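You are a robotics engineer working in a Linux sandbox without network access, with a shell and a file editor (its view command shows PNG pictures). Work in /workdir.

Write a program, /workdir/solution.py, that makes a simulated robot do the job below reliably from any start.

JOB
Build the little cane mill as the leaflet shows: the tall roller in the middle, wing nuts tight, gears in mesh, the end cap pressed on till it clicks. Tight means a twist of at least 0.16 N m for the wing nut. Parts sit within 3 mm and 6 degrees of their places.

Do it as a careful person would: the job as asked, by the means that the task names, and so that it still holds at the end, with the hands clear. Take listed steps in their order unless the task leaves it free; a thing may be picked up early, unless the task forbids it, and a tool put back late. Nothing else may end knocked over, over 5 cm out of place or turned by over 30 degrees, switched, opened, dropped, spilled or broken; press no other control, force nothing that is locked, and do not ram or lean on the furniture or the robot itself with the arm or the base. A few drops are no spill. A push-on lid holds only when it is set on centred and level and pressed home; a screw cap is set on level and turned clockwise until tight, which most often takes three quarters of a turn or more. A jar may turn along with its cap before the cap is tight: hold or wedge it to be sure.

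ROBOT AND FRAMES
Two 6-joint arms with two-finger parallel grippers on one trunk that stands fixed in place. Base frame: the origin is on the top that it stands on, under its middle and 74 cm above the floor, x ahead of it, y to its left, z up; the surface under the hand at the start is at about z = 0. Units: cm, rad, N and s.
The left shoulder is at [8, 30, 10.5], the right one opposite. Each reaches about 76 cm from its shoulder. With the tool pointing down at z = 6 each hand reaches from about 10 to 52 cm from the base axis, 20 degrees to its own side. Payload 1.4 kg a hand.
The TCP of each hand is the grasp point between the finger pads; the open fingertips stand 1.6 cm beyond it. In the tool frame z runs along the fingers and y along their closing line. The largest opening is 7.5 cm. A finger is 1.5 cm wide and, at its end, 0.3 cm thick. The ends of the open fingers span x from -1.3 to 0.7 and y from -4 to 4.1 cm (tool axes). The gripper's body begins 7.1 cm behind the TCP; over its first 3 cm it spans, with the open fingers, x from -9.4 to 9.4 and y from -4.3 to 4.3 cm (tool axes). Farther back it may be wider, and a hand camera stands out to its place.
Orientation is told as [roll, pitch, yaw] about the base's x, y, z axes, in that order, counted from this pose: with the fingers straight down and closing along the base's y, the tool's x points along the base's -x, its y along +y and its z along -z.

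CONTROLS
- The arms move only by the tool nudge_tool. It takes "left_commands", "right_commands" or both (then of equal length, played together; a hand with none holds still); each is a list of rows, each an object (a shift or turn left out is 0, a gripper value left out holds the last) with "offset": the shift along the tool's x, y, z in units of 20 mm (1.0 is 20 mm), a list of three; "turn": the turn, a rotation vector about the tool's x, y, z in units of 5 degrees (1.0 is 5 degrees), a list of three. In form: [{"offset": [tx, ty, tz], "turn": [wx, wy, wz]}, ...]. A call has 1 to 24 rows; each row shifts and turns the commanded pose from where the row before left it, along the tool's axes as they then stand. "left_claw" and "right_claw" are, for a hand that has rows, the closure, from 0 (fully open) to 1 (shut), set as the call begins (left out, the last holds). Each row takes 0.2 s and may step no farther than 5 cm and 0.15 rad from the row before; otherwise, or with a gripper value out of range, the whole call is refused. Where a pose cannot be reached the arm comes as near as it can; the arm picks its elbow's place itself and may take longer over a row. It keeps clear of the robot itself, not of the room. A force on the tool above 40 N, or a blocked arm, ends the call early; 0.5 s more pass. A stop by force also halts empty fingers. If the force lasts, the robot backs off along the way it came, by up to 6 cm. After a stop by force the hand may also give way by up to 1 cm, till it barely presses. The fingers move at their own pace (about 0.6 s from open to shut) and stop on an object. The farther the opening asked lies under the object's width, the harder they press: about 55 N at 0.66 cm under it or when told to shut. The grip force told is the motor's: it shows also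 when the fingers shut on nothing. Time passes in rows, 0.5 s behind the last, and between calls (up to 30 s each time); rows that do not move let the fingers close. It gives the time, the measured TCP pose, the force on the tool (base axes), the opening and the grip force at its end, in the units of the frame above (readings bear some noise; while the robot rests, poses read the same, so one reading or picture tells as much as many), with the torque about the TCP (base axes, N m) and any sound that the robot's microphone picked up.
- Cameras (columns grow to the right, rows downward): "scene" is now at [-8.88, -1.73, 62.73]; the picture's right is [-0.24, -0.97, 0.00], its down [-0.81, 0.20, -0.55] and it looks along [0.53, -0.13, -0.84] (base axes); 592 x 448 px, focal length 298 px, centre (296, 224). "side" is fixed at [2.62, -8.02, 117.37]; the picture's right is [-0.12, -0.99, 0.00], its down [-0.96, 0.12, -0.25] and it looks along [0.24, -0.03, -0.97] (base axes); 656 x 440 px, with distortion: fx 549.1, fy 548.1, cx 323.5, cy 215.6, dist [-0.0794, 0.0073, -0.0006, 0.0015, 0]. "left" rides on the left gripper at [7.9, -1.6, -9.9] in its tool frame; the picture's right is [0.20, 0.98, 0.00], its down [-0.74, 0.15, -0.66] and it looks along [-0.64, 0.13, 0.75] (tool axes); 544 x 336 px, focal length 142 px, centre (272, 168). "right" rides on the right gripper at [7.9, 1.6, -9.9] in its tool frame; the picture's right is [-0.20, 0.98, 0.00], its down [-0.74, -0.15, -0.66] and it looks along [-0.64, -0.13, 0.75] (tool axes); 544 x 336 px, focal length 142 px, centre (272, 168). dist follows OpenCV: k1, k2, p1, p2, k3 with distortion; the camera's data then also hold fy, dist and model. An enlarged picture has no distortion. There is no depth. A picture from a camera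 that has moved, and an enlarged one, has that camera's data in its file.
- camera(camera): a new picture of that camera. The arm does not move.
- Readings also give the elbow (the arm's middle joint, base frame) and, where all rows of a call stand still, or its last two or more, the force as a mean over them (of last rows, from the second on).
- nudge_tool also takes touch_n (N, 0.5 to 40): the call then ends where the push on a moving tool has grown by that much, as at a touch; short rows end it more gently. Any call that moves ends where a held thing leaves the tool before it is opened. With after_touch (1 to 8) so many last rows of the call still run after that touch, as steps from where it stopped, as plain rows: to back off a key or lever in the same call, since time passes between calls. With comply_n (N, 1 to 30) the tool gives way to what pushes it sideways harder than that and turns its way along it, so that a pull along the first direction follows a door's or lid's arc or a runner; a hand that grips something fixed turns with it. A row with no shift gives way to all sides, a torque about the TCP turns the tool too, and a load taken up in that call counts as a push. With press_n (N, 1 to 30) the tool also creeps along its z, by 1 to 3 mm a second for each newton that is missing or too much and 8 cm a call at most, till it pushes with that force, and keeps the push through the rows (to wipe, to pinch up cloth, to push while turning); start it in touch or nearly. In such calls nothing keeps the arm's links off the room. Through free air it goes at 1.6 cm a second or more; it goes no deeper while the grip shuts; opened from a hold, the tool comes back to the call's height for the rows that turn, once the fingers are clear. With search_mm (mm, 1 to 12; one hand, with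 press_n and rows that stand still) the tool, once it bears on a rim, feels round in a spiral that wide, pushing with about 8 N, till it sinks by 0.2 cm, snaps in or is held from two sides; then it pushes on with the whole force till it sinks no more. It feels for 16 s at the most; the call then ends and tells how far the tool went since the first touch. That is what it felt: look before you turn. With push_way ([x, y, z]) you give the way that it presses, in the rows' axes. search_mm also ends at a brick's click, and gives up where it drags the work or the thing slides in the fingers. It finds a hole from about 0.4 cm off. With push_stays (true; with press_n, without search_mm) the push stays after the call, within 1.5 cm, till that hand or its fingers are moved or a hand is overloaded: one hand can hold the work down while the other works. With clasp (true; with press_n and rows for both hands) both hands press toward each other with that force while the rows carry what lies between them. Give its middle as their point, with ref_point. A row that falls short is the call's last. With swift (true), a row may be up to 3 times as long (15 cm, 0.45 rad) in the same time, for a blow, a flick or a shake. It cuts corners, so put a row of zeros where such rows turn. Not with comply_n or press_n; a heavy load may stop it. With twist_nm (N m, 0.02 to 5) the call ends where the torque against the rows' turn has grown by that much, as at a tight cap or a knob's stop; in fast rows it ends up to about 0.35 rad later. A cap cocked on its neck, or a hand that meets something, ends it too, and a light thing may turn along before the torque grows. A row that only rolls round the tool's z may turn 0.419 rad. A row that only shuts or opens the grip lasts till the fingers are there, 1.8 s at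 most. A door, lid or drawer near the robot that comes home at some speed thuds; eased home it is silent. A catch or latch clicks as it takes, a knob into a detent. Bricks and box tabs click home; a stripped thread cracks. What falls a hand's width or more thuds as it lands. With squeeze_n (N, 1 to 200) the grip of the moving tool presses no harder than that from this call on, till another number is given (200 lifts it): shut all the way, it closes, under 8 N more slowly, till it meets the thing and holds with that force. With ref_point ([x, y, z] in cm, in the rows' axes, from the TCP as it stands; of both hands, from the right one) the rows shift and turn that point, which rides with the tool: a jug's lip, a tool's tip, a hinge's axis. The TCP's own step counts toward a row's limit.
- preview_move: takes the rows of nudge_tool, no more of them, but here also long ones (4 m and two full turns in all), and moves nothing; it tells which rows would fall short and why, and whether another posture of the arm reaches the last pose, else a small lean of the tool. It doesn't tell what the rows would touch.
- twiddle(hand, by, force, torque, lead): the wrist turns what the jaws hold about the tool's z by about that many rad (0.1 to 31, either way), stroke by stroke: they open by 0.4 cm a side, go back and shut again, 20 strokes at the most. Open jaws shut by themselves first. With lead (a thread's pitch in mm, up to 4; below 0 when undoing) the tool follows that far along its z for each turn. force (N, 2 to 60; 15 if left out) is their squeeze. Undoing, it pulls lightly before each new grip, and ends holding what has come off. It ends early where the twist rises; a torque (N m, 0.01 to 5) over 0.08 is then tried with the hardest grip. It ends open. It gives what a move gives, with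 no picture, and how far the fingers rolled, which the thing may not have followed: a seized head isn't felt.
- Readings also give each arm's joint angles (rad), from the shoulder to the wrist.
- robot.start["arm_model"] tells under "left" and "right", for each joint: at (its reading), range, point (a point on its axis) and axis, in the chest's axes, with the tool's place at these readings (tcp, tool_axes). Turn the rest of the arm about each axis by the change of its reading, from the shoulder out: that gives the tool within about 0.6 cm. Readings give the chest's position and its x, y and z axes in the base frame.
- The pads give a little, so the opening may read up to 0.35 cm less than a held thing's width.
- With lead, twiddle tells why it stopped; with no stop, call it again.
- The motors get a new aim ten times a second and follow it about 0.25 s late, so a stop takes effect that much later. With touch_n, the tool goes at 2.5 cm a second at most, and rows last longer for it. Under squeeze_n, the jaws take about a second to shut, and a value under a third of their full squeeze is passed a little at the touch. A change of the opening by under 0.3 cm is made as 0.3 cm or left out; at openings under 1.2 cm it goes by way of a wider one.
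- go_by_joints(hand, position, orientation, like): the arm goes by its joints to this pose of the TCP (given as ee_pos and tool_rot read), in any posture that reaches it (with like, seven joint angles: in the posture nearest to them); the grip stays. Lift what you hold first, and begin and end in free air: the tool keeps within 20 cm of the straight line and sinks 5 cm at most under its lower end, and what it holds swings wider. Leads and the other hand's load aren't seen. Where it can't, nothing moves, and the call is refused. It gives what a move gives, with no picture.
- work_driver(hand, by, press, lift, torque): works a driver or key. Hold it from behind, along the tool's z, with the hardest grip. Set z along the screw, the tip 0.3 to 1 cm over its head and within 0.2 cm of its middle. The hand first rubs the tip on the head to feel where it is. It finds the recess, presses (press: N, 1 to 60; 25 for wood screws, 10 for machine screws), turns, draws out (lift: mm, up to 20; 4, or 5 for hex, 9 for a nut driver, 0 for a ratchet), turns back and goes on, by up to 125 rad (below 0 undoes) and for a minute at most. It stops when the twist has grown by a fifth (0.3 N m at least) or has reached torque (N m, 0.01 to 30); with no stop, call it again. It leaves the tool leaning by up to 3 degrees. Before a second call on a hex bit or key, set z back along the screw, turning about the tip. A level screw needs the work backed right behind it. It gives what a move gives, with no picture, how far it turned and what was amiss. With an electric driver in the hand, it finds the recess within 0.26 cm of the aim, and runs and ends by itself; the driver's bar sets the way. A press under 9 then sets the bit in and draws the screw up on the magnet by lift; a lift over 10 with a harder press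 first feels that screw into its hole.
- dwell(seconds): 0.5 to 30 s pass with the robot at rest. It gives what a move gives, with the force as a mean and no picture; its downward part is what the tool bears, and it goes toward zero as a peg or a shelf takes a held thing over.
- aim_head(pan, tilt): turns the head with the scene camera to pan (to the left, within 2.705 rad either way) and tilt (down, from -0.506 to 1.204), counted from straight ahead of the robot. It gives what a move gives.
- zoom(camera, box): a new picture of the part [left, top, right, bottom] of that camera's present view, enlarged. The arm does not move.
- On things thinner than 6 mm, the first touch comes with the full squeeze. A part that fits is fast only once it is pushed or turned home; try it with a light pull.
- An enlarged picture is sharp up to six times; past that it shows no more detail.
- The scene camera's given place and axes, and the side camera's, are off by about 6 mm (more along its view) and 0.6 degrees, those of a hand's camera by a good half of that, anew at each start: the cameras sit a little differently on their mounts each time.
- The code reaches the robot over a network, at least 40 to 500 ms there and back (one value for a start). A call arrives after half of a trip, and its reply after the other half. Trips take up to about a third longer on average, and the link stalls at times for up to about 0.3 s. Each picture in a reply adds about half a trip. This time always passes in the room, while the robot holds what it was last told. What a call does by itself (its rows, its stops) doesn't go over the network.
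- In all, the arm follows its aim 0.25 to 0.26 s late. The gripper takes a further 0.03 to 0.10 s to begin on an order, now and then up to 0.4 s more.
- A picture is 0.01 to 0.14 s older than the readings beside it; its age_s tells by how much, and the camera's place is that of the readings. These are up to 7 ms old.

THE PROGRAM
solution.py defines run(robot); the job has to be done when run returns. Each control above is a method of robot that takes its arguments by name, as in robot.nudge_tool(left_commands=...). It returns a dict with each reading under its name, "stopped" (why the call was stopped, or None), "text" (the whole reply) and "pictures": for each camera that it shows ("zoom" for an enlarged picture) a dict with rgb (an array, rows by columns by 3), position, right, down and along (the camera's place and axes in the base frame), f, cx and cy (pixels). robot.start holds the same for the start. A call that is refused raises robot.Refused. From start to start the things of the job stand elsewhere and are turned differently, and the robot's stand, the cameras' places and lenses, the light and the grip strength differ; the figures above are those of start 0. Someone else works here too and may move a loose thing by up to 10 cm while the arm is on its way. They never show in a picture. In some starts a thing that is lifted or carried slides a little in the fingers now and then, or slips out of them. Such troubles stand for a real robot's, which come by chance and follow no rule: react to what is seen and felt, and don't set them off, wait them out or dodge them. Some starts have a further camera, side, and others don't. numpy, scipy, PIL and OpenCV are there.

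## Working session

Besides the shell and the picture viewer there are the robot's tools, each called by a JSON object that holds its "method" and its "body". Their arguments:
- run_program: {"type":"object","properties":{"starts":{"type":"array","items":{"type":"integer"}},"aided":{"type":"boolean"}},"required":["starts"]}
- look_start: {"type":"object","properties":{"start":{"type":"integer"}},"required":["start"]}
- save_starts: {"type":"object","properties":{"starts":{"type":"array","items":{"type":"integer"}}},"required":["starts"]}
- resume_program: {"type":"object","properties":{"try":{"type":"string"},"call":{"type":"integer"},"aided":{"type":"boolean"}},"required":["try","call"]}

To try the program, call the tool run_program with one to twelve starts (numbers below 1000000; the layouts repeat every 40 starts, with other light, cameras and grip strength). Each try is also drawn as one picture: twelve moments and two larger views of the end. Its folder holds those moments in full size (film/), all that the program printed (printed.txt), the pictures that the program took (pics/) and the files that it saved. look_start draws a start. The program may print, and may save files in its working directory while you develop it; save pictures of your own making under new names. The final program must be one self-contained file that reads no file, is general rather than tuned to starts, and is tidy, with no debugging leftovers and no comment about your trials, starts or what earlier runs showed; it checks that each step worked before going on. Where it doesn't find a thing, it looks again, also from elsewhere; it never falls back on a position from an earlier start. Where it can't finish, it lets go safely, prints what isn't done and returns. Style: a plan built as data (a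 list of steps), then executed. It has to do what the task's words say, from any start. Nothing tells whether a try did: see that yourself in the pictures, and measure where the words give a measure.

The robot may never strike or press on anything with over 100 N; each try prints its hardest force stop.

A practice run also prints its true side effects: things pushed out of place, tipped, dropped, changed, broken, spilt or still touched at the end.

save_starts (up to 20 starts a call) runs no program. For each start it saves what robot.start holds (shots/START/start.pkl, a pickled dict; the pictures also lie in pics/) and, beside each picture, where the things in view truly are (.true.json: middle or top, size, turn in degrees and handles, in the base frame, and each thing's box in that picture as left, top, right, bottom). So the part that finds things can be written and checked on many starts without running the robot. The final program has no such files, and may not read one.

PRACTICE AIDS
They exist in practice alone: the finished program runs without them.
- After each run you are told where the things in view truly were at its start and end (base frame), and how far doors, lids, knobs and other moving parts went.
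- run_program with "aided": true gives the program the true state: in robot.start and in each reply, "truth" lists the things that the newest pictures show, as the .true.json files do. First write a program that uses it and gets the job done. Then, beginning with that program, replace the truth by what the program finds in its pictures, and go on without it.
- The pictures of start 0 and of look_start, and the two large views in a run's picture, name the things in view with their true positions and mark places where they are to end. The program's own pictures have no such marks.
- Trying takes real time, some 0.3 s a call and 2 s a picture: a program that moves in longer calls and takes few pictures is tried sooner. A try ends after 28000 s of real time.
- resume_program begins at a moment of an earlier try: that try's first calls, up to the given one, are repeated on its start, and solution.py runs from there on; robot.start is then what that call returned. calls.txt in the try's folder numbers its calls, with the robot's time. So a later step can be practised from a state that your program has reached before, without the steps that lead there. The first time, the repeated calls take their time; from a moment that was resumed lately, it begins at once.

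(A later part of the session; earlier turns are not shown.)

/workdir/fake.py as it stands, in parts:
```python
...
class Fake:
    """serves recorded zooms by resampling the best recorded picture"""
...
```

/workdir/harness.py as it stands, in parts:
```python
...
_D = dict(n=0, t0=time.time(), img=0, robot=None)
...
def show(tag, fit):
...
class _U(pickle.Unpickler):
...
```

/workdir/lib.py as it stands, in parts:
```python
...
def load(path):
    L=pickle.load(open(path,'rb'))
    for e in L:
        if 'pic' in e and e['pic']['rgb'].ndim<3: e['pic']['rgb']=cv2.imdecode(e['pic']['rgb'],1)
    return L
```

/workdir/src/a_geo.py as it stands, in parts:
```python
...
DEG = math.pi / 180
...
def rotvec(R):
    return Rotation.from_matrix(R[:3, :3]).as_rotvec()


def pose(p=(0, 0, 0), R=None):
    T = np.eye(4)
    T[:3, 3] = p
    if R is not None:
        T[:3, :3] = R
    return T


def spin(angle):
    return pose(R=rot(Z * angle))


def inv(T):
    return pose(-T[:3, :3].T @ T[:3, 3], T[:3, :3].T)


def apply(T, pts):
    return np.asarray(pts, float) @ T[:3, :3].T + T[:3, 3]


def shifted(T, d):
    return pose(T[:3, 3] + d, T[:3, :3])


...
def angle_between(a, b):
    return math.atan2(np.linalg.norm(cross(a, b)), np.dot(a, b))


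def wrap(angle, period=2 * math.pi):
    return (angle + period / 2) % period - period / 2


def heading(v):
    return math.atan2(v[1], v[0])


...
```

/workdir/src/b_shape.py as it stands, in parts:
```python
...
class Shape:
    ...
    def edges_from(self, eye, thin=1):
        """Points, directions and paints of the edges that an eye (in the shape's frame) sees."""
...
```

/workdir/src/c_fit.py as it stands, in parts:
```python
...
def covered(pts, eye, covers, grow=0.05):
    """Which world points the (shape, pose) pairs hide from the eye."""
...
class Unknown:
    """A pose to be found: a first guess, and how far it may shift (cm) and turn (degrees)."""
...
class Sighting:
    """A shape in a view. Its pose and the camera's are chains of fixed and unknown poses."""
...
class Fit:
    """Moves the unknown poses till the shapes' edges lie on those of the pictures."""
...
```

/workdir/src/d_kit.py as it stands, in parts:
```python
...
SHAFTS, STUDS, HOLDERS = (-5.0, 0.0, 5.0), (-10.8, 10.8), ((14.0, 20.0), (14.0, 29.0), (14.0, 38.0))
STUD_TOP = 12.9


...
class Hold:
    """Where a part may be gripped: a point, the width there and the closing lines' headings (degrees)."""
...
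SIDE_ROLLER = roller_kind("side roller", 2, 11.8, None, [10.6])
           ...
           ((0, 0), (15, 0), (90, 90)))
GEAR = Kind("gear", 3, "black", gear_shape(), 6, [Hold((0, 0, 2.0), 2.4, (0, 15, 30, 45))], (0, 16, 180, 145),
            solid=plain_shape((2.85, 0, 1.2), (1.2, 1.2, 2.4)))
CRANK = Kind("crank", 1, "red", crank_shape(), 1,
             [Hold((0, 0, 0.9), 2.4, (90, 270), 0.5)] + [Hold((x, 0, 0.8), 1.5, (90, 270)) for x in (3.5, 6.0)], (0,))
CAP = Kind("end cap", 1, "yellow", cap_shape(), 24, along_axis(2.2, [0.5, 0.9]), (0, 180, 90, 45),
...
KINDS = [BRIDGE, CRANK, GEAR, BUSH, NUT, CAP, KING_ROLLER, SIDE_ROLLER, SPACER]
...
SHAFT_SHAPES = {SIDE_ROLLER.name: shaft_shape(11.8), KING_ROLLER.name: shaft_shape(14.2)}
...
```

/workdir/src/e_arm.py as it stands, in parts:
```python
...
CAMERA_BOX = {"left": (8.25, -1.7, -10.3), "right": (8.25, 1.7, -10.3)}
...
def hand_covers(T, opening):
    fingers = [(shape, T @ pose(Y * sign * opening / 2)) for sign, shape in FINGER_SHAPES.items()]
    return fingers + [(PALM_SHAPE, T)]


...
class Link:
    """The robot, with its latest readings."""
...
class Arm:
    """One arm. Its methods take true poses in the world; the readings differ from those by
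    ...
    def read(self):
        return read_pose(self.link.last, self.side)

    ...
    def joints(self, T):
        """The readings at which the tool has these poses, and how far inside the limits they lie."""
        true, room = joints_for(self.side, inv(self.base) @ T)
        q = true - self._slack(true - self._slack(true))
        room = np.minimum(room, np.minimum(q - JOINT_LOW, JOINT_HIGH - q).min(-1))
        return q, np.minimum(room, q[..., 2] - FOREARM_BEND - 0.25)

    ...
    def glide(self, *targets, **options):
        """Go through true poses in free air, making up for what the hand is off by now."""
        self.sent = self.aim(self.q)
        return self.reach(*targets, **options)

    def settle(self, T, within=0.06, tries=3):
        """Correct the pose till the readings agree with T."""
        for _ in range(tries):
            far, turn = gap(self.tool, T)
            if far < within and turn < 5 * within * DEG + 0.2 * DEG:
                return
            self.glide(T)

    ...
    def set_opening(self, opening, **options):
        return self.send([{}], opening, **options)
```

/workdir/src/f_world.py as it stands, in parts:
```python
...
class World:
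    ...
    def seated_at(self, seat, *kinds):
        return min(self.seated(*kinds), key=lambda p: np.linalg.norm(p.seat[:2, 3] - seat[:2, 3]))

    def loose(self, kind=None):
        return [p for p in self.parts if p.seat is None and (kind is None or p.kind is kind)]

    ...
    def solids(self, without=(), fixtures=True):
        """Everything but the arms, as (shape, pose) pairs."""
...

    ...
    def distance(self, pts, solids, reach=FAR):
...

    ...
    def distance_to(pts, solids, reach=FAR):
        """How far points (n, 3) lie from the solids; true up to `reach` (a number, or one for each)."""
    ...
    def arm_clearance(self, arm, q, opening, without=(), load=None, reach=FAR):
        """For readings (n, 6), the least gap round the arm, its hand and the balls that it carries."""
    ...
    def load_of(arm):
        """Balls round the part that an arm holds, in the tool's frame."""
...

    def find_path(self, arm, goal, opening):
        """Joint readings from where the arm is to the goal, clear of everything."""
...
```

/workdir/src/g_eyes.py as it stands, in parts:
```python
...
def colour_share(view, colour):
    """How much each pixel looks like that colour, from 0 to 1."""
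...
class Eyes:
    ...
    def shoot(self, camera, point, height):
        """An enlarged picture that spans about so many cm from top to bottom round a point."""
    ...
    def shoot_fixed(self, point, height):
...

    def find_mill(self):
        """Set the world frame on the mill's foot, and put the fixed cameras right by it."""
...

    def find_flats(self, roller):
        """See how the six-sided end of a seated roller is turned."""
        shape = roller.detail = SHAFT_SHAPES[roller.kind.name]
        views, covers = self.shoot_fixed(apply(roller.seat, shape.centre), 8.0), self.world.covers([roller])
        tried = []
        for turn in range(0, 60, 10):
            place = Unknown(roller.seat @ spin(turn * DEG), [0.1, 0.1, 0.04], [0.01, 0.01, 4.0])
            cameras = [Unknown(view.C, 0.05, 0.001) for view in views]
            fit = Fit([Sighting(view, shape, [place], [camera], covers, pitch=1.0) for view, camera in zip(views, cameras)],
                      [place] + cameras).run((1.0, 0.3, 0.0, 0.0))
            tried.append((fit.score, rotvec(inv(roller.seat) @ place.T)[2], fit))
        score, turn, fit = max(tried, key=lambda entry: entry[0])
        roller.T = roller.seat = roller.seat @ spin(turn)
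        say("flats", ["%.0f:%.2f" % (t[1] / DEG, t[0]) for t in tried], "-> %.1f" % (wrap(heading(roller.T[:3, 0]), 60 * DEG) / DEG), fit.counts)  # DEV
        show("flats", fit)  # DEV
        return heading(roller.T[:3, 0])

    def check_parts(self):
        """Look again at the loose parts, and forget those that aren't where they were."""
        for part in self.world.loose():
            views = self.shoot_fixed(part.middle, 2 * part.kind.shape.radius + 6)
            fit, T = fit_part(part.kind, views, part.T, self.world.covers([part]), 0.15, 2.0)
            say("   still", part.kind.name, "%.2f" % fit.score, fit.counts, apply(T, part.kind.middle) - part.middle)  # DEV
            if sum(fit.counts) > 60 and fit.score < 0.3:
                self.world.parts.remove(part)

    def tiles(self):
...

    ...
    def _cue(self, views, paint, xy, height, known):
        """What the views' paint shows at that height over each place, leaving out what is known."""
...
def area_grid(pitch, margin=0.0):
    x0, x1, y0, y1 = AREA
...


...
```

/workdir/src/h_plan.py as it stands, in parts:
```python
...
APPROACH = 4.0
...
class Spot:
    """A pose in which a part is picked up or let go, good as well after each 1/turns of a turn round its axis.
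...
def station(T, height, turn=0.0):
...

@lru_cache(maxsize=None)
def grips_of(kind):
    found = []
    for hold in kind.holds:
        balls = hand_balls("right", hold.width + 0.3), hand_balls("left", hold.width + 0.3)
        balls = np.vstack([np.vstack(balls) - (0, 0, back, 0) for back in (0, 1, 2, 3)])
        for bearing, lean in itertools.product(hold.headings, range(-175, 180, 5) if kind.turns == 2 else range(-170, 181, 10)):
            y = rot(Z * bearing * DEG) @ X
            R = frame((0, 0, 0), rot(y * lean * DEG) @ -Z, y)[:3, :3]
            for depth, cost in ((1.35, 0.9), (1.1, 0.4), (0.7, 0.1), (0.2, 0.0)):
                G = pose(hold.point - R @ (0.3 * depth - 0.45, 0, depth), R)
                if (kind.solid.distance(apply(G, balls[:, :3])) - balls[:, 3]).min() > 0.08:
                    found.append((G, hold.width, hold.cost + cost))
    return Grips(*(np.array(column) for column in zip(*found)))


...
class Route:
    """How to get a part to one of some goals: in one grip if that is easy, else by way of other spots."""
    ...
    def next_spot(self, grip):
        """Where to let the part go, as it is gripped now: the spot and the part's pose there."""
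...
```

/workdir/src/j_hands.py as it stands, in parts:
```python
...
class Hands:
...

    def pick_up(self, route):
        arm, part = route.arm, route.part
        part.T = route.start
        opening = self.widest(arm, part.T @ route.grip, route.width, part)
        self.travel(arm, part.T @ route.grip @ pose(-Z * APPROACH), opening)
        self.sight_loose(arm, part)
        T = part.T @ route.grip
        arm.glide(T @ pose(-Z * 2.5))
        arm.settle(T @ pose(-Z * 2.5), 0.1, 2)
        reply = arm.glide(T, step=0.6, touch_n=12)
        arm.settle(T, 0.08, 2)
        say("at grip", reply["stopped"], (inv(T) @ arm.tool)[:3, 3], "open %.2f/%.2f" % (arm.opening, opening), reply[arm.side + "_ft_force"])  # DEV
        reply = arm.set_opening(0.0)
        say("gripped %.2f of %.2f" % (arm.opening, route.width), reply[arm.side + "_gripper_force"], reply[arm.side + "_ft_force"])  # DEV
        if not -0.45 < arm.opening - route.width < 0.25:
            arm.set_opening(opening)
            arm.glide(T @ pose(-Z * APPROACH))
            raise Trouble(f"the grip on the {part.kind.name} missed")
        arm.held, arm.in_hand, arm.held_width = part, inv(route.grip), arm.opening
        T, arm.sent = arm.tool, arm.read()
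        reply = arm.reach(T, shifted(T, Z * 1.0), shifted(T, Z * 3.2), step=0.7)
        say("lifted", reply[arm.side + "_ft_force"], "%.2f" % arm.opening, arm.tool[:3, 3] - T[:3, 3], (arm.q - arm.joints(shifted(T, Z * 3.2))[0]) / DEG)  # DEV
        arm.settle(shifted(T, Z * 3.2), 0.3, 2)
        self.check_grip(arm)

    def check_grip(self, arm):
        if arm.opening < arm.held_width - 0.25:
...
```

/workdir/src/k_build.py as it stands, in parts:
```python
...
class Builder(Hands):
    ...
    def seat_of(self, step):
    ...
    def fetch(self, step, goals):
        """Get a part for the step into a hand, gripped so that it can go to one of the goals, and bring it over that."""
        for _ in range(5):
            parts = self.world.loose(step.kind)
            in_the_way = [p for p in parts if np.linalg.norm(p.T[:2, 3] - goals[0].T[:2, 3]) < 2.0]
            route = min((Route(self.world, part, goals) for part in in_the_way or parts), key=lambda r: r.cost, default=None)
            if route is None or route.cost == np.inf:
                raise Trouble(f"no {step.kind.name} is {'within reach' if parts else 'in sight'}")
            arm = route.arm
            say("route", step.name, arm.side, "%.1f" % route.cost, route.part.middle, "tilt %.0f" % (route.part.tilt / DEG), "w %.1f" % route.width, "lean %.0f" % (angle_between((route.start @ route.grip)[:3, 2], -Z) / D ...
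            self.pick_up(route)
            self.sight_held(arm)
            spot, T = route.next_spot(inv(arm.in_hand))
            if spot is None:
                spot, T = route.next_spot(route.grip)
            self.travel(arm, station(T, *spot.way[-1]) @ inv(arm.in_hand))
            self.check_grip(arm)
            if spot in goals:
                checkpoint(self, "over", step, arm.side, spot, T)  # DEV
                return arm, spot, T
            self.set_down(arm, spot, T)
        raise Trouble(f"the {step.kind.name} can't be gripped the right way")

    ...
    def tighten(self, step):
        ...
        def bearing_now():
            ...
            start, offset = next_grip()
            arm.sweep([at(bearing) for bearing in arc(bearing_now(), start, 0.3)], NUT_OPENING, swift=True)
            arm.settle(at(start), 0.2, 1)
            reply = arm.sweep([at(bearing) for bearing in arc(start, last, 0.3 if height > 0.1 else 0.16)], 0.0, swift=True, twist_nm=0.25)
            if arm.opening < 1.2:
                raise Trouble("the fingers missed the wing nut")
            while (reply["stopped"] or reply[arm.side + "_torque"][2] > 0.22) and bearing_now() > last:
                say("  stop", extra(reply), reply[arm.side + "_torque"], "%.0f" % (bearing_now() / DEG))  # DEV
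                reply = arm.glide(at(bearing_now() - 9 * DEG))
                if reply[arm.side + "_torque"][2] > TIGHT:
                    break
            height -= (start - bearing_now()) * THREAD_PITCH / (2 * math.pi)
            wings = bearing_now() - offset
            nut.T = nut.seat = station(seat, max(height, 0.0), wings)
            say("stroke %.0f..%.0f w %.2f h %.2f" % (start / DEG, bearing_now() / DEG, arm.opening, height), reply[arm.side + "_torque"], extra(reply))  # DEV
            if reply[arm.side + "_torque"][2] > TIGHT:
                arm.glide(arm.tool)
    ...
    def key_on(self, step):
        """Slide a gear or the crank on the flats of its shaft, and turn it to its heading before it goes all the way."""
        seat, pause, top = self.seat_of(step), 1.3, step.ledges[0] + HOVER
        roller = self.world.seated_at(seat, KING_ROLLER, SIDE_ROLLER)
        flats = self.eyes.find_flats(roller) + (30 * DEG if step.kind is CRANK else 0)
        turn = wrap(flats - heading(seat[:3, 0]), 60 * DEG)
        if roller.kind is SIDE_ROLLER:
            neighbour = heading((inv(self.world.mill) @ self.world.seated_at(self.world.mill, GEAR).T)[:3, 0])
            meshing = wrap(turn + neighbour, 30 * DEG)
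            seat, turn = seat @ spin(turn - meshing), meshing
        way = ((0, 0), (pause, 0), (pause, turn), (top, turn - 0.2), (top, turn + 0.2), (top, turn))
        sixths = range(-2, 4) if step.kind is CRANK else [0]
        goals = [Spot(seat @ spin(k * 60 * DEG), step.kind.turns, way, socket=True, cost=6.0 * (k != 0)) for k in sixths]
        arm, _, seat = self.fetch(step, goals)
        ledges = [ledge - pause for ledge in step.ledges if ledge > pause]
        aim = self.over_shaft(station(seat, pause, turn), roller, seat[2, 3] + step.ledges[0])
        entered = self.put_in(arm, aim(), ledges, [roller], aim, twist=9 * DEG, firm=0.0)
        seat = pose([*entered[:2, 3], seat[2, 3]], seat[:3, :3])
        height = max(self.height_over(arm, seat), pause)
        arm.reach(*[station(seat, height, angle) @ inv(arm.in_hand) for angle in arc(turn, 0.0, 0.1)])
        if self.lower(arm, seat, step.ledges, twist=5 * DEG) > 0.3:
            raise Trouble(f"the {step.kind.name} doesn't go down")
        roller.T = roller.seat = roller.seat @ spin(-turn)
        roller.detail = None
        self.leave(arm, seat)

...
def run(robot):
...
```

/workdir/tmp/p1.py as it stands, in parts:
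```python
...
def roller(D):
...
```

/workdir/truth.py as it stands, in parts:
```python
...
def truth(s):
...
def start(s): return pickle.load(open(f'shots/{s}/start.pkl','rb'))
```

```bash
cd /workdir && cat fake.py lib.py tmp/off.py tmp/s2.py tmp/pl.py truth.py; ls tmp
```

```text
exec(open('/workdir/lib.py').read())
def say(*a): print(*a,flush=True)
class Fake:
    """serves recorded zooms by resampling the best recorded picture"""
    class Refused(Exception): pass
    def __init__(s,st):
        s.L=load('/workdir/runs/011_start%d/data.pkl'%st); s.truth=s.L[-1]['truth']
        full={e['cam']:e for e in s.L if e['tag']=='full'}
        s.start=dict(full['scene']['state']); s.start['pictures']={c:e['pic'] for c,e in full.items()}
        for side in('left','right'):
            C=read_pose(s.start,side)@pose((7.9,0,-9.9)); s.start['pictures'][side]=dict(position=C[:3,3],right=C[:3,0],down=C[:3,1],along=C[:3,2])
        b=[t for t in s.truth if t['name']=='bridge plate'][0]['centre']; s.mill=np.array([b[0]-15,b[1],1.2])
    def zoom(s,camera,box):
        p=s.start['pictures'][camera]; h,w=p['rgb'].shape[:2]; K=np.array([[p['f'],0,p['cx']],[0,p.get('fy',p['f']),p['cy']],[0,0,1.]]); D=np.array(p.get('dist',np.zeros(5)),float)
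        a,b=cv2.undistortPoints(np.array(box,float).reshape(2,1,2),K,D)[:,0]; f=w/(b[0]-a[0]); c=np.array([w,h])/2-f*(a+b)/2
        u,v=np.meshgrid(np.arange(w)+.5,np.arange(h)+.5); n=np.dstack([(u-c[0])/f,(v-c[1])/f]); r2=(n*n).sum(-1,keepdims=True)
        uv=n*(1+D[0]*r2+D[1]*r2*r2)*[K[0,0],K[1,1]]+K[:2,2]-.5; im=cv2.remap(p['rgb'],uv.astype(np.float32),None,cv2.INTER_CUBIC)
        Z_=[e['pic'] for e in s.L[:-1] if e['cam']==camera and e['tag']!='full']
        for q in sorted(Z_,key=lambda q:(round(q['f']/p['f']),-np.linalg.norm((np.array(q['rgb'].shape[1::-1])/2-[q['cx'],q['cy']])/q['f']-(a+b)/2))):
            uv=(n*q['f']+[q['cx']-.5,q['cy']-.5]).astype(np.float32); m=(uv>1).all(-1)&(uv<np.array(q['rgb'].shape[1::-1])-2).all(-1)
            if m.any(): src=q['rgb'] if q['f']<1.4*f else cv2.GaussianBlur(q['rgb'],(0,0),.4*q['f']/f); im[m]=cv2.remap(src,uv,None,cv2.INTER_CUBIC)[m]
        return dict(pictures=dict(zoom=dict(p,rgb=im,f=f,cx=c[0],cy=c[1],dist=None)))
NAMES={'bronze bush':'bush','side roller':'side roller','king roller':'king roller','iron gear':'gear','spacer tube':'spacer','bridge plate':'bridge','mill crank':'crank','wing nut':'wing nut','end cap':'end cap'}
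def compare(parts,truth,mill,quiet=True):
    left=list(parts); out=[]
    for t in truth:
        if t['name'] not in NAMES: continue
        c=np.array(t['centre'])-mill; P=[p for p in left if p.kind.name==NAMES[t['name']]]
        p=min(P,key=lambda p:np.linalg.norm(p.middle-c)) if P else None
        if p is None or np.linalg.norm(p.middle-c)>2.5: out.append('MISS %s %s tilt %s'%(t['name'],c,t['tilt'])); continue
        left.remove(p); d=p.middle-c; dt=p.tilt/DEG-t['tilt']
        if not quiet or np.linalg.norm(d)>.35 or abs(dt)>7: out.append('%s %s d %s tilt %s%+.0f'%(t['name'],c,d.round(2),t['tilt'],dt))
    return out+['EXTRA %s %s'%(p.kind.name,p.middle) for p in left]
import glob,pickle,sys,time
sys.path.insert(0,'/workdir')
for _f in sorted(glob.glob('/workdir/src/*.py')): exec(compile(open(_f).read(),_f,'exec'))
from mont import mont
from truth import truth,start
np.set_printoptions(precision=3,suppress=True,linewidth=170)
def draw(sightings,k=2,crop=False,pad=25,size=None):
    v=sightings[0].view; im=cv2.resize(v.rgb[...,::-1],None,fx=k,fy=k,interpolation=cv2.INTER_CUBIC); U=[]
    for s in sightings:
        uv=s.trace()[1]; U.append(uv)
        for p in uv: cv2.circle(im,tuple(((p+.5)*k*16-8).astype(int)),12,(0,255,0),-1,cv2.LINE_AA,4)
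    U=np.vstack(U)
    if crop and len(U):
        a=np.maximum((U.min(0)-pad)*k,0).astype(int); b=((U.max(0)+pad)*k).astype(int); im=im[a[1]:b[1],a[0]:b[0]]
    if size: f=size/max(im.shape[:2]); im=cv2.resize(im,None,fx=f,fy=f,interpolation=cv2.INTER_AREA)
    return im
def bundle(build,D,keys,items,iters=4,pitch=1.0,prior=0.2,quiet=False):
    """items: list of (sighting, unknown or None) ; build(D)->shape shared by those whose .tag is True. Schur on dims."""
    for it in range(iters):
        sh=build(D); alt=[build({**D,k:D[k]+.011}) for k in keys]
        H=np.eye(len(keys))/prior**2; g=np.zeros(len(keys)); sc=[]
        for S,U in items:
            for s in S:
                if getattr(s,'tag',True): s.shape=sh
            f=Fit(S,U); f.run((0,)) ; sc.append(f.score)
            Hs=np.zeros((len(f.x)+len(keys),)*2); gs=np.zeros(len(Hs))
            for s,tw in zip(S,f._twists()):
                seen,uv,n,pa=s.trace()
                if len(uv)<5: continue
                push=np.column_stack([n,-(n*seen[:,:2]).sum(1)/seen[:,2]])*s.view.f/seen[:,2:]
                J=np.hstack([push,cross(seen,push)])@tw; Jd=np.zeros((len(uv),len(keys)))
                if getattr(s,'tag',True):
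                  m=s.most; s.most=10**6
                  for j,a in enumerate(alt):
                    s.shape=a; s2,uv2,n2,_=s.trace()
                    d,i=spatial.cKDTree(s2).query(seen); ok=(d<.6*sh.step)&(abs((n2[i]*n).sum(1))>.98)
                    dd=((uv2[i]-uv)*(n+n2[i]*np.sign((n2[i]*n).sum(1))[:,None])/2).sum(1)/.011
                    Jd[:,j]=np.where(ok&(abs(dd)<3*s.view.f/seen[:,2]),dd,0)
                  s.shape=sh; s.most=m
                pl,pw=edge_peaks(*edge_profiles(s.view,uv,n,pa,pitch)); pl=pl*pitch
                wd=max(1.2,4/(1+it))*pitch
                pull=pw*np.exp(-.5*(pl/wd)**2); t=pl[np.arange(len(uv)),pull.argmax(1)]; w=pull.max(1)/(pull.max(1)+.15)
                A=np.hstack([J,Jd]); Hs+=A.T@(A*w[:,None]); gs+=A.T@(w*t)
            k=len(f.x); Hpp=Hs[:k,:k]+np.eye(k); Hi=np.linalg.inv(Hpp)
            H+=Hs[k:,k:]-Hs[k:,:k]@Hi@Hs[:k,k:]; g+=gs[k:]-Hs[k:,:k]@Hi@gs[:k]
            for u in U: u.guess=u.T
        d=np.linalg.solve(H,g)
        for k,x in zip(keys,d): D[k]=float(D[k]+x)
        if not quiet or it==iters-1: print('%.3f'%np.mean(sc),' '.join('%s=%.3f'%(k,D[k]) for k in keys))
    print('sd',' '.join('%s:%.3f'%(k,x) for k,x in zip(keys,np.sqrt(np.diag(np.linalg.inv(H))))))
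    return D
def load(path):
    L=pickle.load(open(path,'rb'))
    for e in L:
        if 'pic' in e and e['pic']['rgb'].ndim<3: e['pic']['rgb']=cv2.imdecode(e['pic']['rgb'],1)
    return L
# load the dev build offline and restore a checkpoint without a robot
import sys,os,pickle
sys.path.insert(0,'/workdir')
import glob
exec(compile(''.join(open(f).read() for f in sorted(glob.glob('/workdir/src/*.py')))+open('/workdir/harness.py').read(),'sol','exec'))
say=lambda *a: print(*a)
class _No: pass
def peek(path):
    _D['robot']=None
    b, tag, args, parts = _U(open(path,'rb')).load()
    for s,p in zip(PLAN,parts): s.part=p
    return b,args
exec(open('fake.py').read())
say=lambda *a:None
for st in map(int,sys.argv[1:]):
    r=Fake(st); link=Link(r); w=World(); w.arms={s:Arm(link,s) for s in('left','right')}; e=Eyes(link,w)
    e.find_mill(); tiles=e.tiles(); e.find_bystanders(tiles)
    e.survey(tiles,e.shoot_fixed); print(st,compare(w.parts,r.truth,r.mill))
    pickle.dump(dict(parts=[(p.kind.name,p.T) for p in w.parts],leaflet=w.fixtures[2][1],heap=[(s.half[0],T) for s,T in w.fixtures[3:]],stand=w.stand[0][1]),open('tmp/world%d.pkl'%st,'wb'))
exec(open('fake.py').read())
KN={k.name:k for k in KINDS}
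def world_of(st):
    r=Fake(44); link=Link(r); w=World(); w.arms={s:Arm(link,s) for s in('left','right')}; d=pickle.load(open('tmp/world%d.pkl'%st,'rb'))
    w.set_stand(d['stand']); w.parts=[Part(KN[n],T) for n,T in d['parts']]; w.fixtures+=[(LEAFLET_SHAPE,d['leaflet'])]+[(heap_shape(r),T) for r,T in d['heap']]
    return w
def lean(T): return '%.0f%s'%(angle_between(T[:3,2],-Z)/DEG,'b' if T[2,0]<0 else 't')
if __name__=='__main__':
  for st in map(int,sys.argv[1:]):
    w=world_of(st); out=[]; t00=time.time()
    for step in PLAN:
        if not w.loose(step.kind): continue
        goal=goals_of(step); o=step.name+':'
        for k in range(5):
            t0=time.time(); r=min((Route(w,p,goal) for p in w.loose(step.kind)),key=lambda r:r.cost); p=r.part
            if r.cost==np.inf: o+=' FAIL %s t%.0f'%(p.middle.round(0),p.tilt/DEG); break
            spot,T=r.next_spot(r.grip); o+=' %s%.1f t%.0f w%.1f %s>%s'%(r.arm.side[0],r.cost,p.tilt/DEG,r.width,lean(r.start@r.grip),lean(T@r.grip))
            if spot in goal: o+=" sw%.0f"%(spot.way[-1][1]/DEG) if p.kind is BRIDGE else ""; break
            p.T=spot.rest.T; o+=' H' if spot.socket else ''
        p.T=p.seat=goal[0].T
        if k or r.cost>3: out.append(o)
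    print(st,inv(w.stand[0][1])[:2,3].round(0),'%.0fs'%(time.time()-t00)); print('  '+'\n  '.join(out),flush=True)
import json,glob,pickle
def truth(s):
    out=[]
    for f in sorted(glob.glob(f'shots/{s}/pics/*.true.json')):
        for t in json.load(open(f))['things']:
            if not any(o['name']==t['name'] and o['centre']==t['centre'] for o in out): out.append(t)
    return sorted(out,key=lambda t:t['name'])
def start(s): return pickle.load(open(f'shots/{s}/start.pkl','rb'))
a.png
b.png
c.png
c1.py
cal.pkl
d1.py
f1.py
g1.py
k1.py
o1.txt
o2.txt
off.py
p1.py
p2.py
pl.py
pl2.py
prof
r1.py
s1.py
s2.py
src_old
t1.py
t2.py
t3.py
t4.py
t5.py
t6.py
t7.py
t8.py
v1.py
v2.py
v3.py
v4.py
world44.pkl
world45.pkl
world46.pkl
world51.pkl
world53.pkl
world56.pkl
world58.pkl
world65.pkl
world74.pkl
world78.pkl
```

```bash
cd /workdir && python3 - <<'E'
import re
def sub(f,a,b,n=1):
    s=open(f).read(); assert s.count(a)>=1,(f,a); open(f,'w').write(s.replace(a,b) if n==0 else s.replace(a,b,n))
sub('src/d_kit.py',"[Hold((0, 0, 2.0), 2.4, (0, 15, 30, 45))]","[Hold((0, 0, 2.0), 2.35, (30,))]")
sub('src/d_kit.py',"[Hold((0, 0, 0.9), 2.4, (90, 270), 0.5)] + [Hold((x, 0, 0.8), 1.5, (90, 270)) for x in (3.5, 6.0)]","[Hold((x, 0, 0.8), 1.5, (90, 270), 0.25 * (x - 2.2)) for x in (2.2, 3.0, 4.2, 6.0)]")
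sub('src/h_plan.py',"""                if (kind.solid.distance(apply(G, balls[:, :3])) - balls[:, 3]).min() > 0.08:
                    found.append((G, hold.width, hold.cost + cost))
""","""                if (kind.solid.distance(apply(G, balls[:, :3])) - balls[:, 3]).min() > 0.08:
                    found.append((G, hold.width, hold.cost + cost + 4.0 * max(hidden_share(kind, G, hold.width) - 0.5, 0)))
""")
sub('src/h_plan.py',"""@lru_cache(maxsize=None)
def grips_of""","""def hidden_share(kind, grip, width):
    \"\"\"How much of a gripped part's edges the fingers hide from the hand's camera.\"\"\"
    eye = apply(grip, np.mean(list(CAMERA_BOX.values()), 0))
    return covered(kind.shape.edges_from(eye, 4)[0], eye, hand_covers(grip, width)).mean()


@lru_cache(maxsize=None)
def grips_of""")
s=open('src/g_eyes.py').read()
a=s.index("    def find_flats"); b=s.index("    def check_parts")
s=s[:a]+'''    def find_turn(self, part, shape, period):
        """See how a seated part is turned, by a shape on it that repeats after so many degrees."""
        views, covers = self.shoot_fixed(apply(part.seat, shape.centre), 8.0), self.world.covers([part])
        tried = []
        for turn in range(-period // 2, period // 2, period // 6):
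            place = Unknown(part.seat @ spin(turn * DEG), [0.1, 0.1, 0.04], [0.01, 0.01, period / 15])
            cameras = [Unknown(view.C, 0.05, 0.001) for view in views]
            fit = Fit([Sighting(view, shape, [place], [camera], covers, pitch=1.0) for view, camera in zip(views, cameras)],
                      [place] + cameras).run((1.0, 0.3, 0.0, 0.0))
            tried.append((fit.score, rotvec(inv(part.seat) @ place.T)[2], fit))
        score, turn, fit = max(tried, key=lambda entry: entry[0])
        part.T = part.seat = part.seat @ spin(turn)
        say("turn", part.kind.name, ["%.0f:%.2f" % (t[1] / DEG, t[0]) for t in tried], "-> %.1f" % (wrap(heading(part.T[:3, 0]), 60 * DEG) / DEG), fit.counts)  # DEV
        show("turn", fit)  # DEV
        return heading((inv(self.world.mill) @ part.T)[:3, 0])

'''+s[b:]
open('src/g_eyes.py','w').write(s)
sub('src/k_build.py',"""        flats = self.eyes.find_flats(roller) + (30 * DEG if step.kind is CRANK else 0)
        turn = wrap(flats - heading(seat[:3, 0]), 60 * DEG)
        if roller.kind is SIDE_ROLLER:
            neighbour = heading((inv(self.world.mill) @ self.world.seated_at(self.world.mill, GEAR).T)[:3, 0])
""","""        roller.detail = SHAFT_SHAPES[roller.kind.name]
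        flats = self.eyes.find_turn(roller, roller.detail, 60) + (30 * DEG if step.kind is CRANK else 0)
        turn = wrap(flats - step.heading * DEG, 60 * DEG)
        if roller.kind is SIDE_ROLLER:
            neighbour = self.eyes.find_turn(self.world.seated_at(self.world.mill, GEAR), GEAR.shape, 30)
""")
sub('src/k_build.py',"bearing_now() - 9 * DEG","bearing_now() - 6 * DEG")
sub('src/j_hands.py',"""    def pick_up(self, route):
        arm, part""","""    def pick_up(self, route):
        \"\"\"Grip and lift a part. Returns False where the grip has to be chosen anew.\"\"\"
        arm, part""")
sub('src/j_hands.py',"""        if not -0.45 < arm.opening - route.width < 0.25:
            arm.set_opening(opening)
            arm.glide(T @ pose(-Z * APPROACH))
            raise""","""        on_corners = part.kind is GEAR and arm.opening > HUB_FLATS + 0.17
        if on_corners or not -0.45 < arm.opening - route.width < 0.25:
            arm.set_opening(opening)
            arm.glide(T @ pose(-Z * APPROACH))
            if on_corners:
                part.T = part.T @ spin(30 * DEG)
                return False
            raise""")
sub('src/j_hands.py',"""        arm.settle(shifted(T, Z * 3.2), 0.3, 2)
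        self.check_grip(arm)
""","""        arm.settle(shifted(T, Z * 3.2), 0.3, 2)
        self.check_grip(arm)
        return True
""")
sub('src/k_build.py',"""            self.pick_up(route)
""","""            if not self.pick_up(route):
                continue
""")
sub('src/k_build.py',"for _ in range(5):\n            parts","for _ in range(7):\n            parts")
sub('src/d_kit.py',"STUD_TOP = 12.9\n","STUD_TOP, HUB_FLATS = 12.9, 2.1\n")
E
cat > tmp/off.py <<'E'
# load the dev build offline and restore a checkpoint without a robot
import sys,os,pickle
sys.path.insert(0,'/workdir')
import glob
exec(compile(''.join(open(f).read() for f in sorted(glob.glob('/workdir/src/*.py')))+open('/workdir/harness.py').read(),'sol','exec'))
say=lambda *a: print(*a)
def peek(path):
    _D['robot']=None
    b, tag, args, parts = _U(open(path,'rb')).load()
    return b,args
E
cat > tmp/t9.py <<'E'
exec(open('tmp/off.py').read())
for k in KINDS:
    t=time.time(); g=grips_of(k); h=np.array([hidden_share(k,G,w) for G,w in zip(g.poses,g.widths)])
    print(k.name,len(g.costs),'%.1fs'%(time.time()-t),np.percentile(h,[0,25,50,75,100]),[(w,np.percentile(h[g.widths==w],[10,50,90]).round(2)) for w in np.unique(g.widths)])
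E
export OMP_NUM_THREADS=1 OPENBLAS_NUM_THREADS=1; python3 tmp/t9.py
```

```text
bridge 798 0.8s [0.   0.07 0.21 0.39 0.65] [(np.float64(4.6), array([0.05, 0.21, 0.5 ]))]
crank 397 0.8s [0.   0.17 0.33 0.42 0.71] [(np.float64(1.5), array([0.  , 0.33, 0.5 ]))]
gear 15 0.1s [0.09 0.17 0.2  0.22 0.29] [(np.float64(2.35), array([0.13, 0.2 , 0.24]))]
bush 167 0.2s [0.01 0.04 0.08 0.1  0.3 ] [(np.float64(1.8), array([0.11, 0.18, 0.28])), (np.float64(2.8), array([0.02, 0.08, 0.1 ]))]
wing nut 703 1.1s [0.03 0.11 0.14 0.18 0.95] [(np.float64(0.35), array([0.21, 0.38, 0.93])), (np.float64(1.8), array([0.05, 0.15, 0.19])), (np.float64(4.15), array([0.1 , 0.11, 0.12]))]
end cap 288 0.3s [0.02 0.17 0.25 0.27 0.33] [(np.float64(2.2), array([0.07, 0.25, 0.28]))]
king roller 596 0.9s [0.   0.   0.07 0.16 0.82] [(np.float64(1.1), array([0.08, 0.16, 0.66])), (np.float64(4.65), array([0.  , 0.02, 0.2 ]))]
side roller 570 0.8s [0.   0.   0.02 0.11 0.88] [(np.float64(1.1), array([0.03, 0.16, 0.67])), (np.float64(4.65), array([0.  , 0.02, 0.19]))]
spacer 418 0.4s [0.   0.17 0.24 0.41 0.89] [(np.float64(1.8), array([0.  , 0.24, 0.66]))]
```

```bash
cd /workdir && sed -i 's/range(-175, 180, 5) if kind.turns == 2 else/range(-175, 180, 5) if kind.turns < 24 else/' src/h_plan.py && cat > tmp/t9.py <<'E'
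exec(open('tmp/off.py').read())
b,(step,)=peek('runs/033_start20/ck/0886.pkl')
w=b.world
print([(round(angle_between(G[:3,2],-Z)/DEG*np.sign(G[2,0])),G[2,3].round(2)) for G in grips_of(GEAR).poses])
seat=b.seat_of(step); part=w.loose(GEAR)[0]
for hs in ((0,15,30,45),(30,)):
  GEAR.holds[0].headings=hs; grips_of.cache_clear()
  for turn in np.array([14.3,-10,0])*DEG:
    pause,top=1.3,3.1
    way = ((0, 0), (pause, 0), (pause, turn), (top, turn - 0.2), (top, turn + 0.2), (top, turn))
    r=Route(w,part,[Spot(seat,6,way,socket=True)])
    spot,T=r.next_spot(r.grip)
    arm=r.arm
    q0,room=arm.joints(shifted(r.start@r.grip,Z*3.2)); q1,room1=arm.joints(station(T,*spot.way[-1])@r.grip)
    arm.held,arm.in_hand=part,inv(r.grip)
    print(hs,r.cost,arm.side,q0,room,q1,room1,w.arm_clearance(arm,np.array([q0,q1]),2.1,load=w.load_of(arm)))
    Arm.q=property(lambda s:q0)
    t=time.time()
    try: print(len(w.find_path(arm,q1,2.1)),time.time()-t)
    except Trouble as e: print(e,time.time()-t)
    arm.held=None
E
export OMP_NUM_THREADS=1 OPENBLAS_NUM_THREADS=1; python3 tmp/t9.py
```

```text
[(-55, np.float64(2.74)), (-50, np.float64(2.83)), (-45, np.float64(2.92)), (-40, np.float64(3.01)), (-35, np.float64(3.08)), (-30, np.float64(3.15)), (-25, np.float64(3.2)), (-20, np.float64(3.25)), (-20, np.float64(2.99)), (-15, np.float64(3.29)), (-15, np.float64(3.03)), (-10, np.float64(3.32)), (-10, np.float64(3.06)), (-5, np.float64(3.34)), (-5, np.float64(3.09)), (0, np.float64(3.35)), (0, np.float64(3.1)), (5, np.float64(3.35)), (5, np.float64(3.11)), (10, np.float64(3.34)), (10, np.float64(3.1)), (15, np.float64(3.32)), (15, np.float64(3.09)), (20, np.float64(3.28)), (20, np.float64(3.07)), (25, np.float64(3.24)), (25, np.float64(3.05)), (30, np.float64(3.19)), (35, np.float64(3.13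)), (40, np.float64(3.06)), (45, np.float64(2.99))]
(0, 15, 30, 45) 2.903078199643814 right [-0.61  0.32  1.76  0.36 -0.53 -0.69] 1.006126496535686 [ 0.73 -0.3   1.99  0.59 -0.04 -0.09] 0.876288894982653 [-1.64  1.09]
no free way for the right arm 1.8793928623199463
(0, 15, 30, 45) 2.9084286448506047 right [-0.61  0.32  1.76  0.36 -0.53 -0.69] 1.006126496535686 [ 0.89 -0.24  1.93  0.67  0.36  0.34] 0.7950839155638032 [-1.64  1.08]
no free way for the right arm 1.8602781295776367
(0, 15, 30, 45) 2.891084966588585 right [-0.61  0.32  1.76  0.36 -0.53 -0.69] 1.006126496535686 [ 0.83 -0.28  1.97  0.61  0.2   0.16] 0.850263236915471 [-1.64  1.08]
no free way for the right arm 1.904970407485962
(30,) 3.5670392449829764 right [-0.58  0.21  1.98  0.06 -0.37 -0.4 ] 1.0564033900360104 [ 0.85 -0.35  2.07  0.5   0.25  0.16] 0.9619898531956792 [-1.64  1.09]
no free way for the right arm 1.8762140274047852
(30,) 3.6254158391257896 right [-0.58  0.21  1.98  0.06 -0.37 -0.4 ] 1.0564033900360104 [ 1.   -0.2   1.91  0.72  0.64  0.64] 0.7423863162672311 [-1.64  1.08]
no free way for the right arm 1.8172030448913574
(30,) 3.5822436870259344 right [-0.58  0.21  1.98  0.06 -0.37 -0.4 ] 1.0564033900360104 [ 0.95 -0.28  1.99  0.6   0.5   0.43] 0.8619984829060658 [-1.64  1.08]
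no free way for the right arm 1.796842336654663
```

```bash
cd /workdir && cat > tmp/t9.py <<'E'
exec(open('tmp/off.py').read())
b,(step,)=peek('runs/033_start20/ck/0886.pkl')
w=b.world
part=w.loose(GEAR)[0]; print(part.middle)
sk=apply(shifted(part.T,Z*3.2),GEAR.skin)
for s,T in w.solids([part])+w.stand:
    d=World.distance_to(sk,[(s,T)]).min()
    if d<3: print(d,T[:3,3],s.half)
print([(p.kind.name,p.middle) for p in w.loose()])
E
export OMP_NUM_THREADS=1 OPENBLAS_NUM_THREADS=1; python3 tmp/t9.py; python3 -c "
from truth import *
for t in truth(20): print(t['name'],t['centre'],t.get('size'),t.get('yaw'))"
```

```text
[ 16.55 -38.76   1.27]
-1.5401566250965928 [ 31.98 -37.12  -1.2 ] [14.46 14.46  5.5 ]
[('crank', array([  0.5 , -25.91,   3.4 ])), ('end cap', array([-15.19, -35.3 ,  -0.52])), ('gear', array([ 16.55, -38.76,   1.27]))]
bridge plate [47.5, -12.0, 2.5] [25.0, 4.6, 1.0] -90.0
bronze bush [32.7, 28.1, 2.4] [2.8, 2.8, 2.3] -125.0
bronze bush [22.7, 15.7, 2.4] [2.8, 2.8, 2.3] 103.0
bronze bush [22.8, 24.3, 2.4] [2.8, 2.8, 2.3] -6.0
end cap [17.3, -47.3, 0.8] [2.2, 2.2, 1.5] 128.0
iron gear [46.1, -37.2, 2.4] [5.7, 5.7, 2.4] -40.0
iron gear [49.1, -50.8, 2.4] [5.7, 5.7, 2.4] 175.0
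iron gear [33.9, -55.4, 2.4] [5.7, 5.7, 2.4] -62.0
king roller [46.5, 8.0, 8.9] [4.7, 4.7, 15.1] -90.0
mill crank [32.9, -37.8, 4.7] [15.6, 2.5, 7.0] 100.0
side roller [49.1, 31.4, 7.1] [4.7, 4.7, 11.8] -27.0
side roller [46.5, 17.0, 7.2] [4.7, 4.7, 11.8] -90.0
spacer tube [27.0, 16.0, 5.0] [1.8, 1.7, 7.5] -90.0
spacer tube [27.0, 8.0, 5.0] [1.8, 1.7, 7.5] -90.0
wing nut [17.1, -27.1, 1.1] [4.2, 1.8, 2.1] -118.0
wing nut [25.2, -57.4, 1.1] [4.2, 1.8, 2.1] 36.0
```

View /workdir/runs/033_start20/film.png

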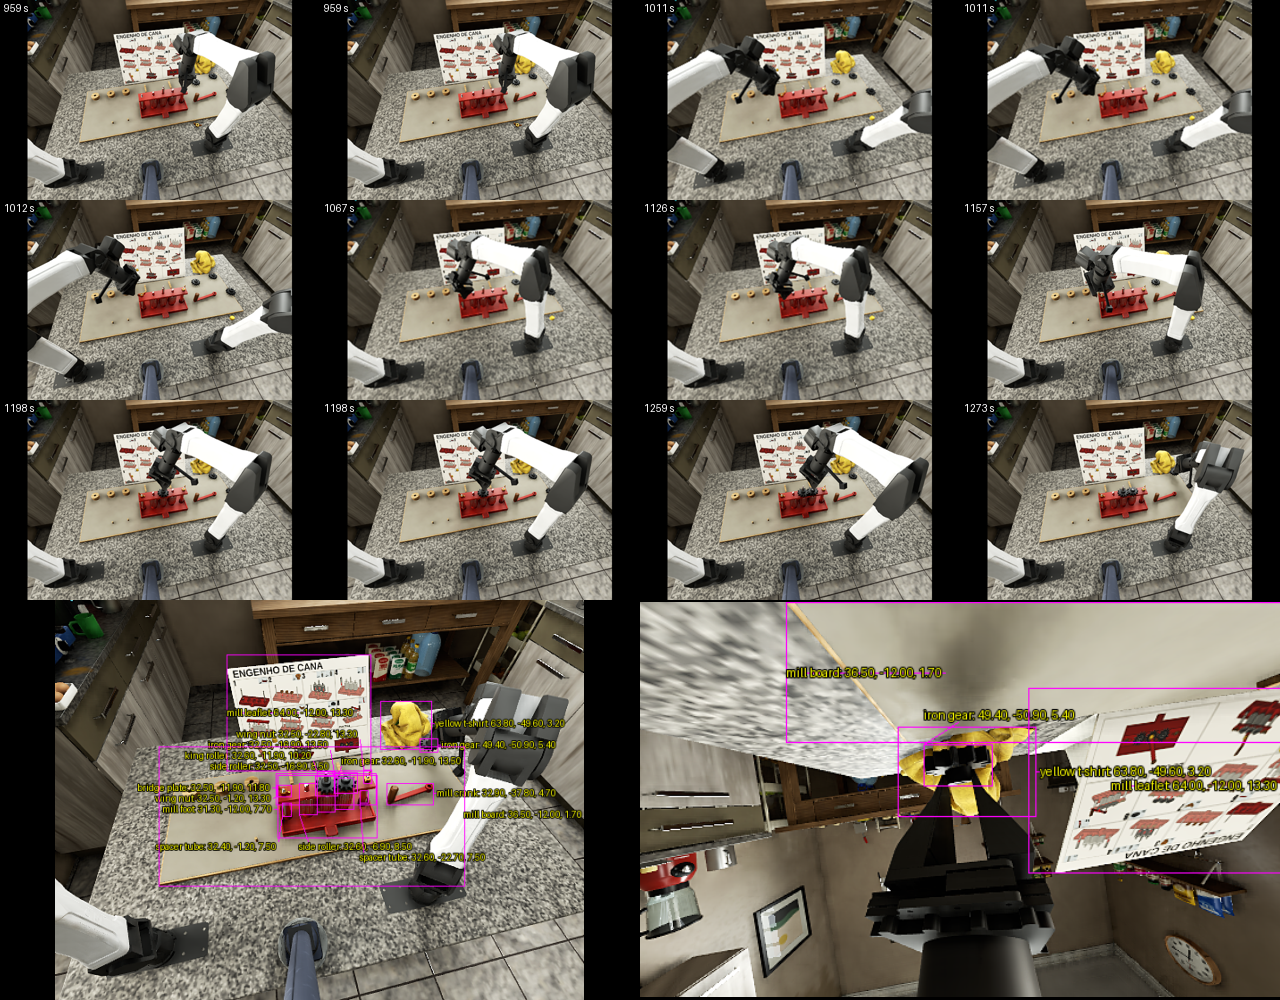

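```bash
cd /workdir && python3 -c "
import json,glob,collections
N=collections.defaultdict(list)
for s in range(40):
    seen={}
    for f in sorted(glob.glob(f'shots/{s}/pics/*.true.json')):
        j=json.load(open(f))
        for t in j['things']: seen[t['name']]=t
    for n,t in seen.items(): N[n].append((s,t['centre'],t.get('size')))
for n,v in N.items(): print(n,len(v),v[0])
" ; ls runs/033_start20/; grep -n 'shirt\|tray' -r runs/011_start4*/printed.txt | head; ls shots | wc -l; python3 - <<'E'
import sys; sys.path.insert(0,'/workdir')
import pickle,glob
for f in sorted(glob.glob('/workdir/runs/011_start*/data.pkl')):
    L=pickle.load(open(f,'rb')); T=L[-1]['truth']; known={'bronze bush','side roller','king roller','iron gear','spacer tube','bridge plate','mill crank','wing nut','end cap'}
    print(f[18:31],[(t['name'],t['centre'],t.get('size')) for t in T if t['name'] not in known and 'foot' not in t['name'] and 'leaflet' not in t['name']])
E
```

```text
bronze bush 40 (0, [19.0, -20.9, 1.2], [2.8, 2.8, 2.3])
side roller 40 (0, [57.8, 1.7, 2.3], [4.7, 4.7, 11.8])
iron gear 40 (0, [49.1, -65.2, 2.4], [5.7, 5.7, 2.4])
king roller 40 (0, [46.5, -2.0, 8.9], [4.7, 4.7, 15.1])
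spacer tube 40 (0, [27.0, -2.0, 5.0], [1.8, 1.7, 7.5])
bridge plate 40 (0, [47.5, -22.0, 2.5], [25.0, 4.6, 1.0])
mill crank 40 (0, [36.2, -45.1, 4.7], [15.6, 2.5, 7.0])
wing nut 40 (0, [23.2, -57.6, 2.3], [4.2, 1.8, 2.1])
end cap 40 (0, [17.7, -55.4, 0.8], [2.2, 2.2, 1.5])
mill foot 2 (2, [31.2, -7.0, 7.7], [26.0, 14.5, 12.9])
calls.txt
ck
dbg
film
film.png
log.txt
moves.txt
pics
printed.txt
solution.py
50
start44/data. []
start45/data. []
start46/data. []
start51/data. []
start53/data. []
start56/data. []
start58/data. []
start65/data. []
start74/data. []
start78/data. []
```

```bash
cd /workdir && cat > tmp/t9.py <<'E'
exec(open('fake.py').read())
say=lambda *a:None
ims=[]
for st in (44,45,46,51,53,56,58,65,74,78):
    r=Fake(st); link=Link(r); w=World(); w.arms={s:Arm(link,s) for s in('left','right')}; e=Eyes(link,w)
    e.find_mill(); tiles=e.tiles()
    xy = area_grid(0.5, 10.0); o=[]
    for h,th in ((2.5,.4),(2.5,.7),(4.5,.7)):
        yellow = e._cue(tiles, lambda view: colour_share(view, "yellow"), xy, h, [])
        labels, count = ndimage.label(ndimage.binary_opening(yellow > th, iterations=3))
        for label in range(1, count + 1):
            if (labels == label).sum() > 100:
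                centre, radius = cv2.minEnclosingCircle(xy[labels == label].astype(np.float32)); o.append((h,th,np.round(centre,1),round(radius,1),round(math.sqrt((labels==label).sum()*.25/math.pi),1)))
    print(st,list(e.fixes),o)
    if o: ims.append(np.hstack([cv2.resize(e.shoot(c,np.array([*o[0][2],2]),35).rgb[...,::-1],(260,190)) for c in (list(e.fixes)*2)[:2]]))
ims+=[ims[0]*0]*(len(ims)%2)
cv2.imwrite('tmp/a.png',np.vstack([np.hstack(ims[i:i+2]) for i in range(0,len(ims),2)]))
E
export OMP_NUM_THREADS=1 OPENBLAS_NUM_THREADS=1; python3 tmp/t9.py
```

```text
44 ['scene', 'side'] [(2.5, 0.4, array([ 32.4, -37.3]), 12.6, 9.0), (2.5, 0.7, array([ 34.9, -41.2]), 8.4, 6.0), (4.5, 0.7, array([ 32.5, -38.9]), 8.1, 6.0)]
45 ['scene', 'side'] [(2.5, 0.4, array([ 32. , -37.2]), 14.5, 10.7), (2.5, 0.7, array([ 31.2, -39.2]), 10.6, 8.0), (4.5, 0.7, array([ 30.8, -38.7]), 10.6, 8.0)]
46 ['scene', 'side'] [(2.5, 0.4, array([ 32.5, -37.5]), 14.5, 9.5), (2.5, 0.7, array([ 35.1, -44.2]), 8.6, 5.7), (4.5, 0.7, array([ 33. , -41.5]), 7.9, 5.4)]
51 ['scene', 'side'] [(2.5, 0.4, array([ 31.8, -37. ]), 13.7, 10.2), (2.5, 0.7, array([ 31.2, -40. ]), 12.1, 8.3), (4.5, 0.7, array([ 29.7, -38.3]), 10.9, 7.7)]
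53 ['scene', 'side'] [(2.5, 0.4, array([ 32., -41.]), 13.0, 8.3), (2.5, 0.4, array([ 22.7, -30.1]), 3.6, 2.9), (2.5, 0.7, array([ 35.4, -41.7]), 9.2, 6.4), (4.5, 0.7, array([ 33.3, -40.2]), 8.4, 5.8)]
56 ['scene', 'side'] [(2.5, 0.4, array([ 31.7, -37.2]), 13.4, 10.1), (2.5, 0.7, array([ 33.1, -40.8]), 7.6, 6.4), (4.5, 0.7, array([ 32.5, -39.8]), 8.2, 6.1)]
58 ['scene', 'side'] [(2.5, 0.4, array([ 32.5, -36. ]), 13.3, 10.3), (2.5, 0.7, array([ 33.2, -40.5]), 8.3, 6.6), (4.5, 0.7, array([ 32. , -39.2]), 8.4, 6.8)]
65 ['scene', 'side'] [(2.5, 0.4, array([ 32.2, -37. ]), 14.0, 9.3), (2.5, 0.7, array([ 33.5, -43.2]), 7.5, 5.1), (4.5, 0.7, array([ 32.3, -40.8]), 7.4, 5.1)]
74 ['scene', 'side'] [(2.5, 0.4, array([ 30.9, -38.6]), 13.2, 10.3), (2.5, 0.7, array([ 31.5, -38.2]), 12.4, 8.3), (4.5, 0.7, array([ 29.8, -38.2]), 11.1, 7.7)]
78 ['scene', 'side'] [(2.5, 0.4, array([ 32.2, -37. ]), 14.4, 10.5), (2.5, 0.7, array([ 34.6, -41.6]), 9.3, 7.1), (4.5, 0.7, array([ 23.3, -34.2]), 4.5, 3.3), (4.5, 0.7, array([ 32.5, -39.8]), 8.6, 6.7)]
```

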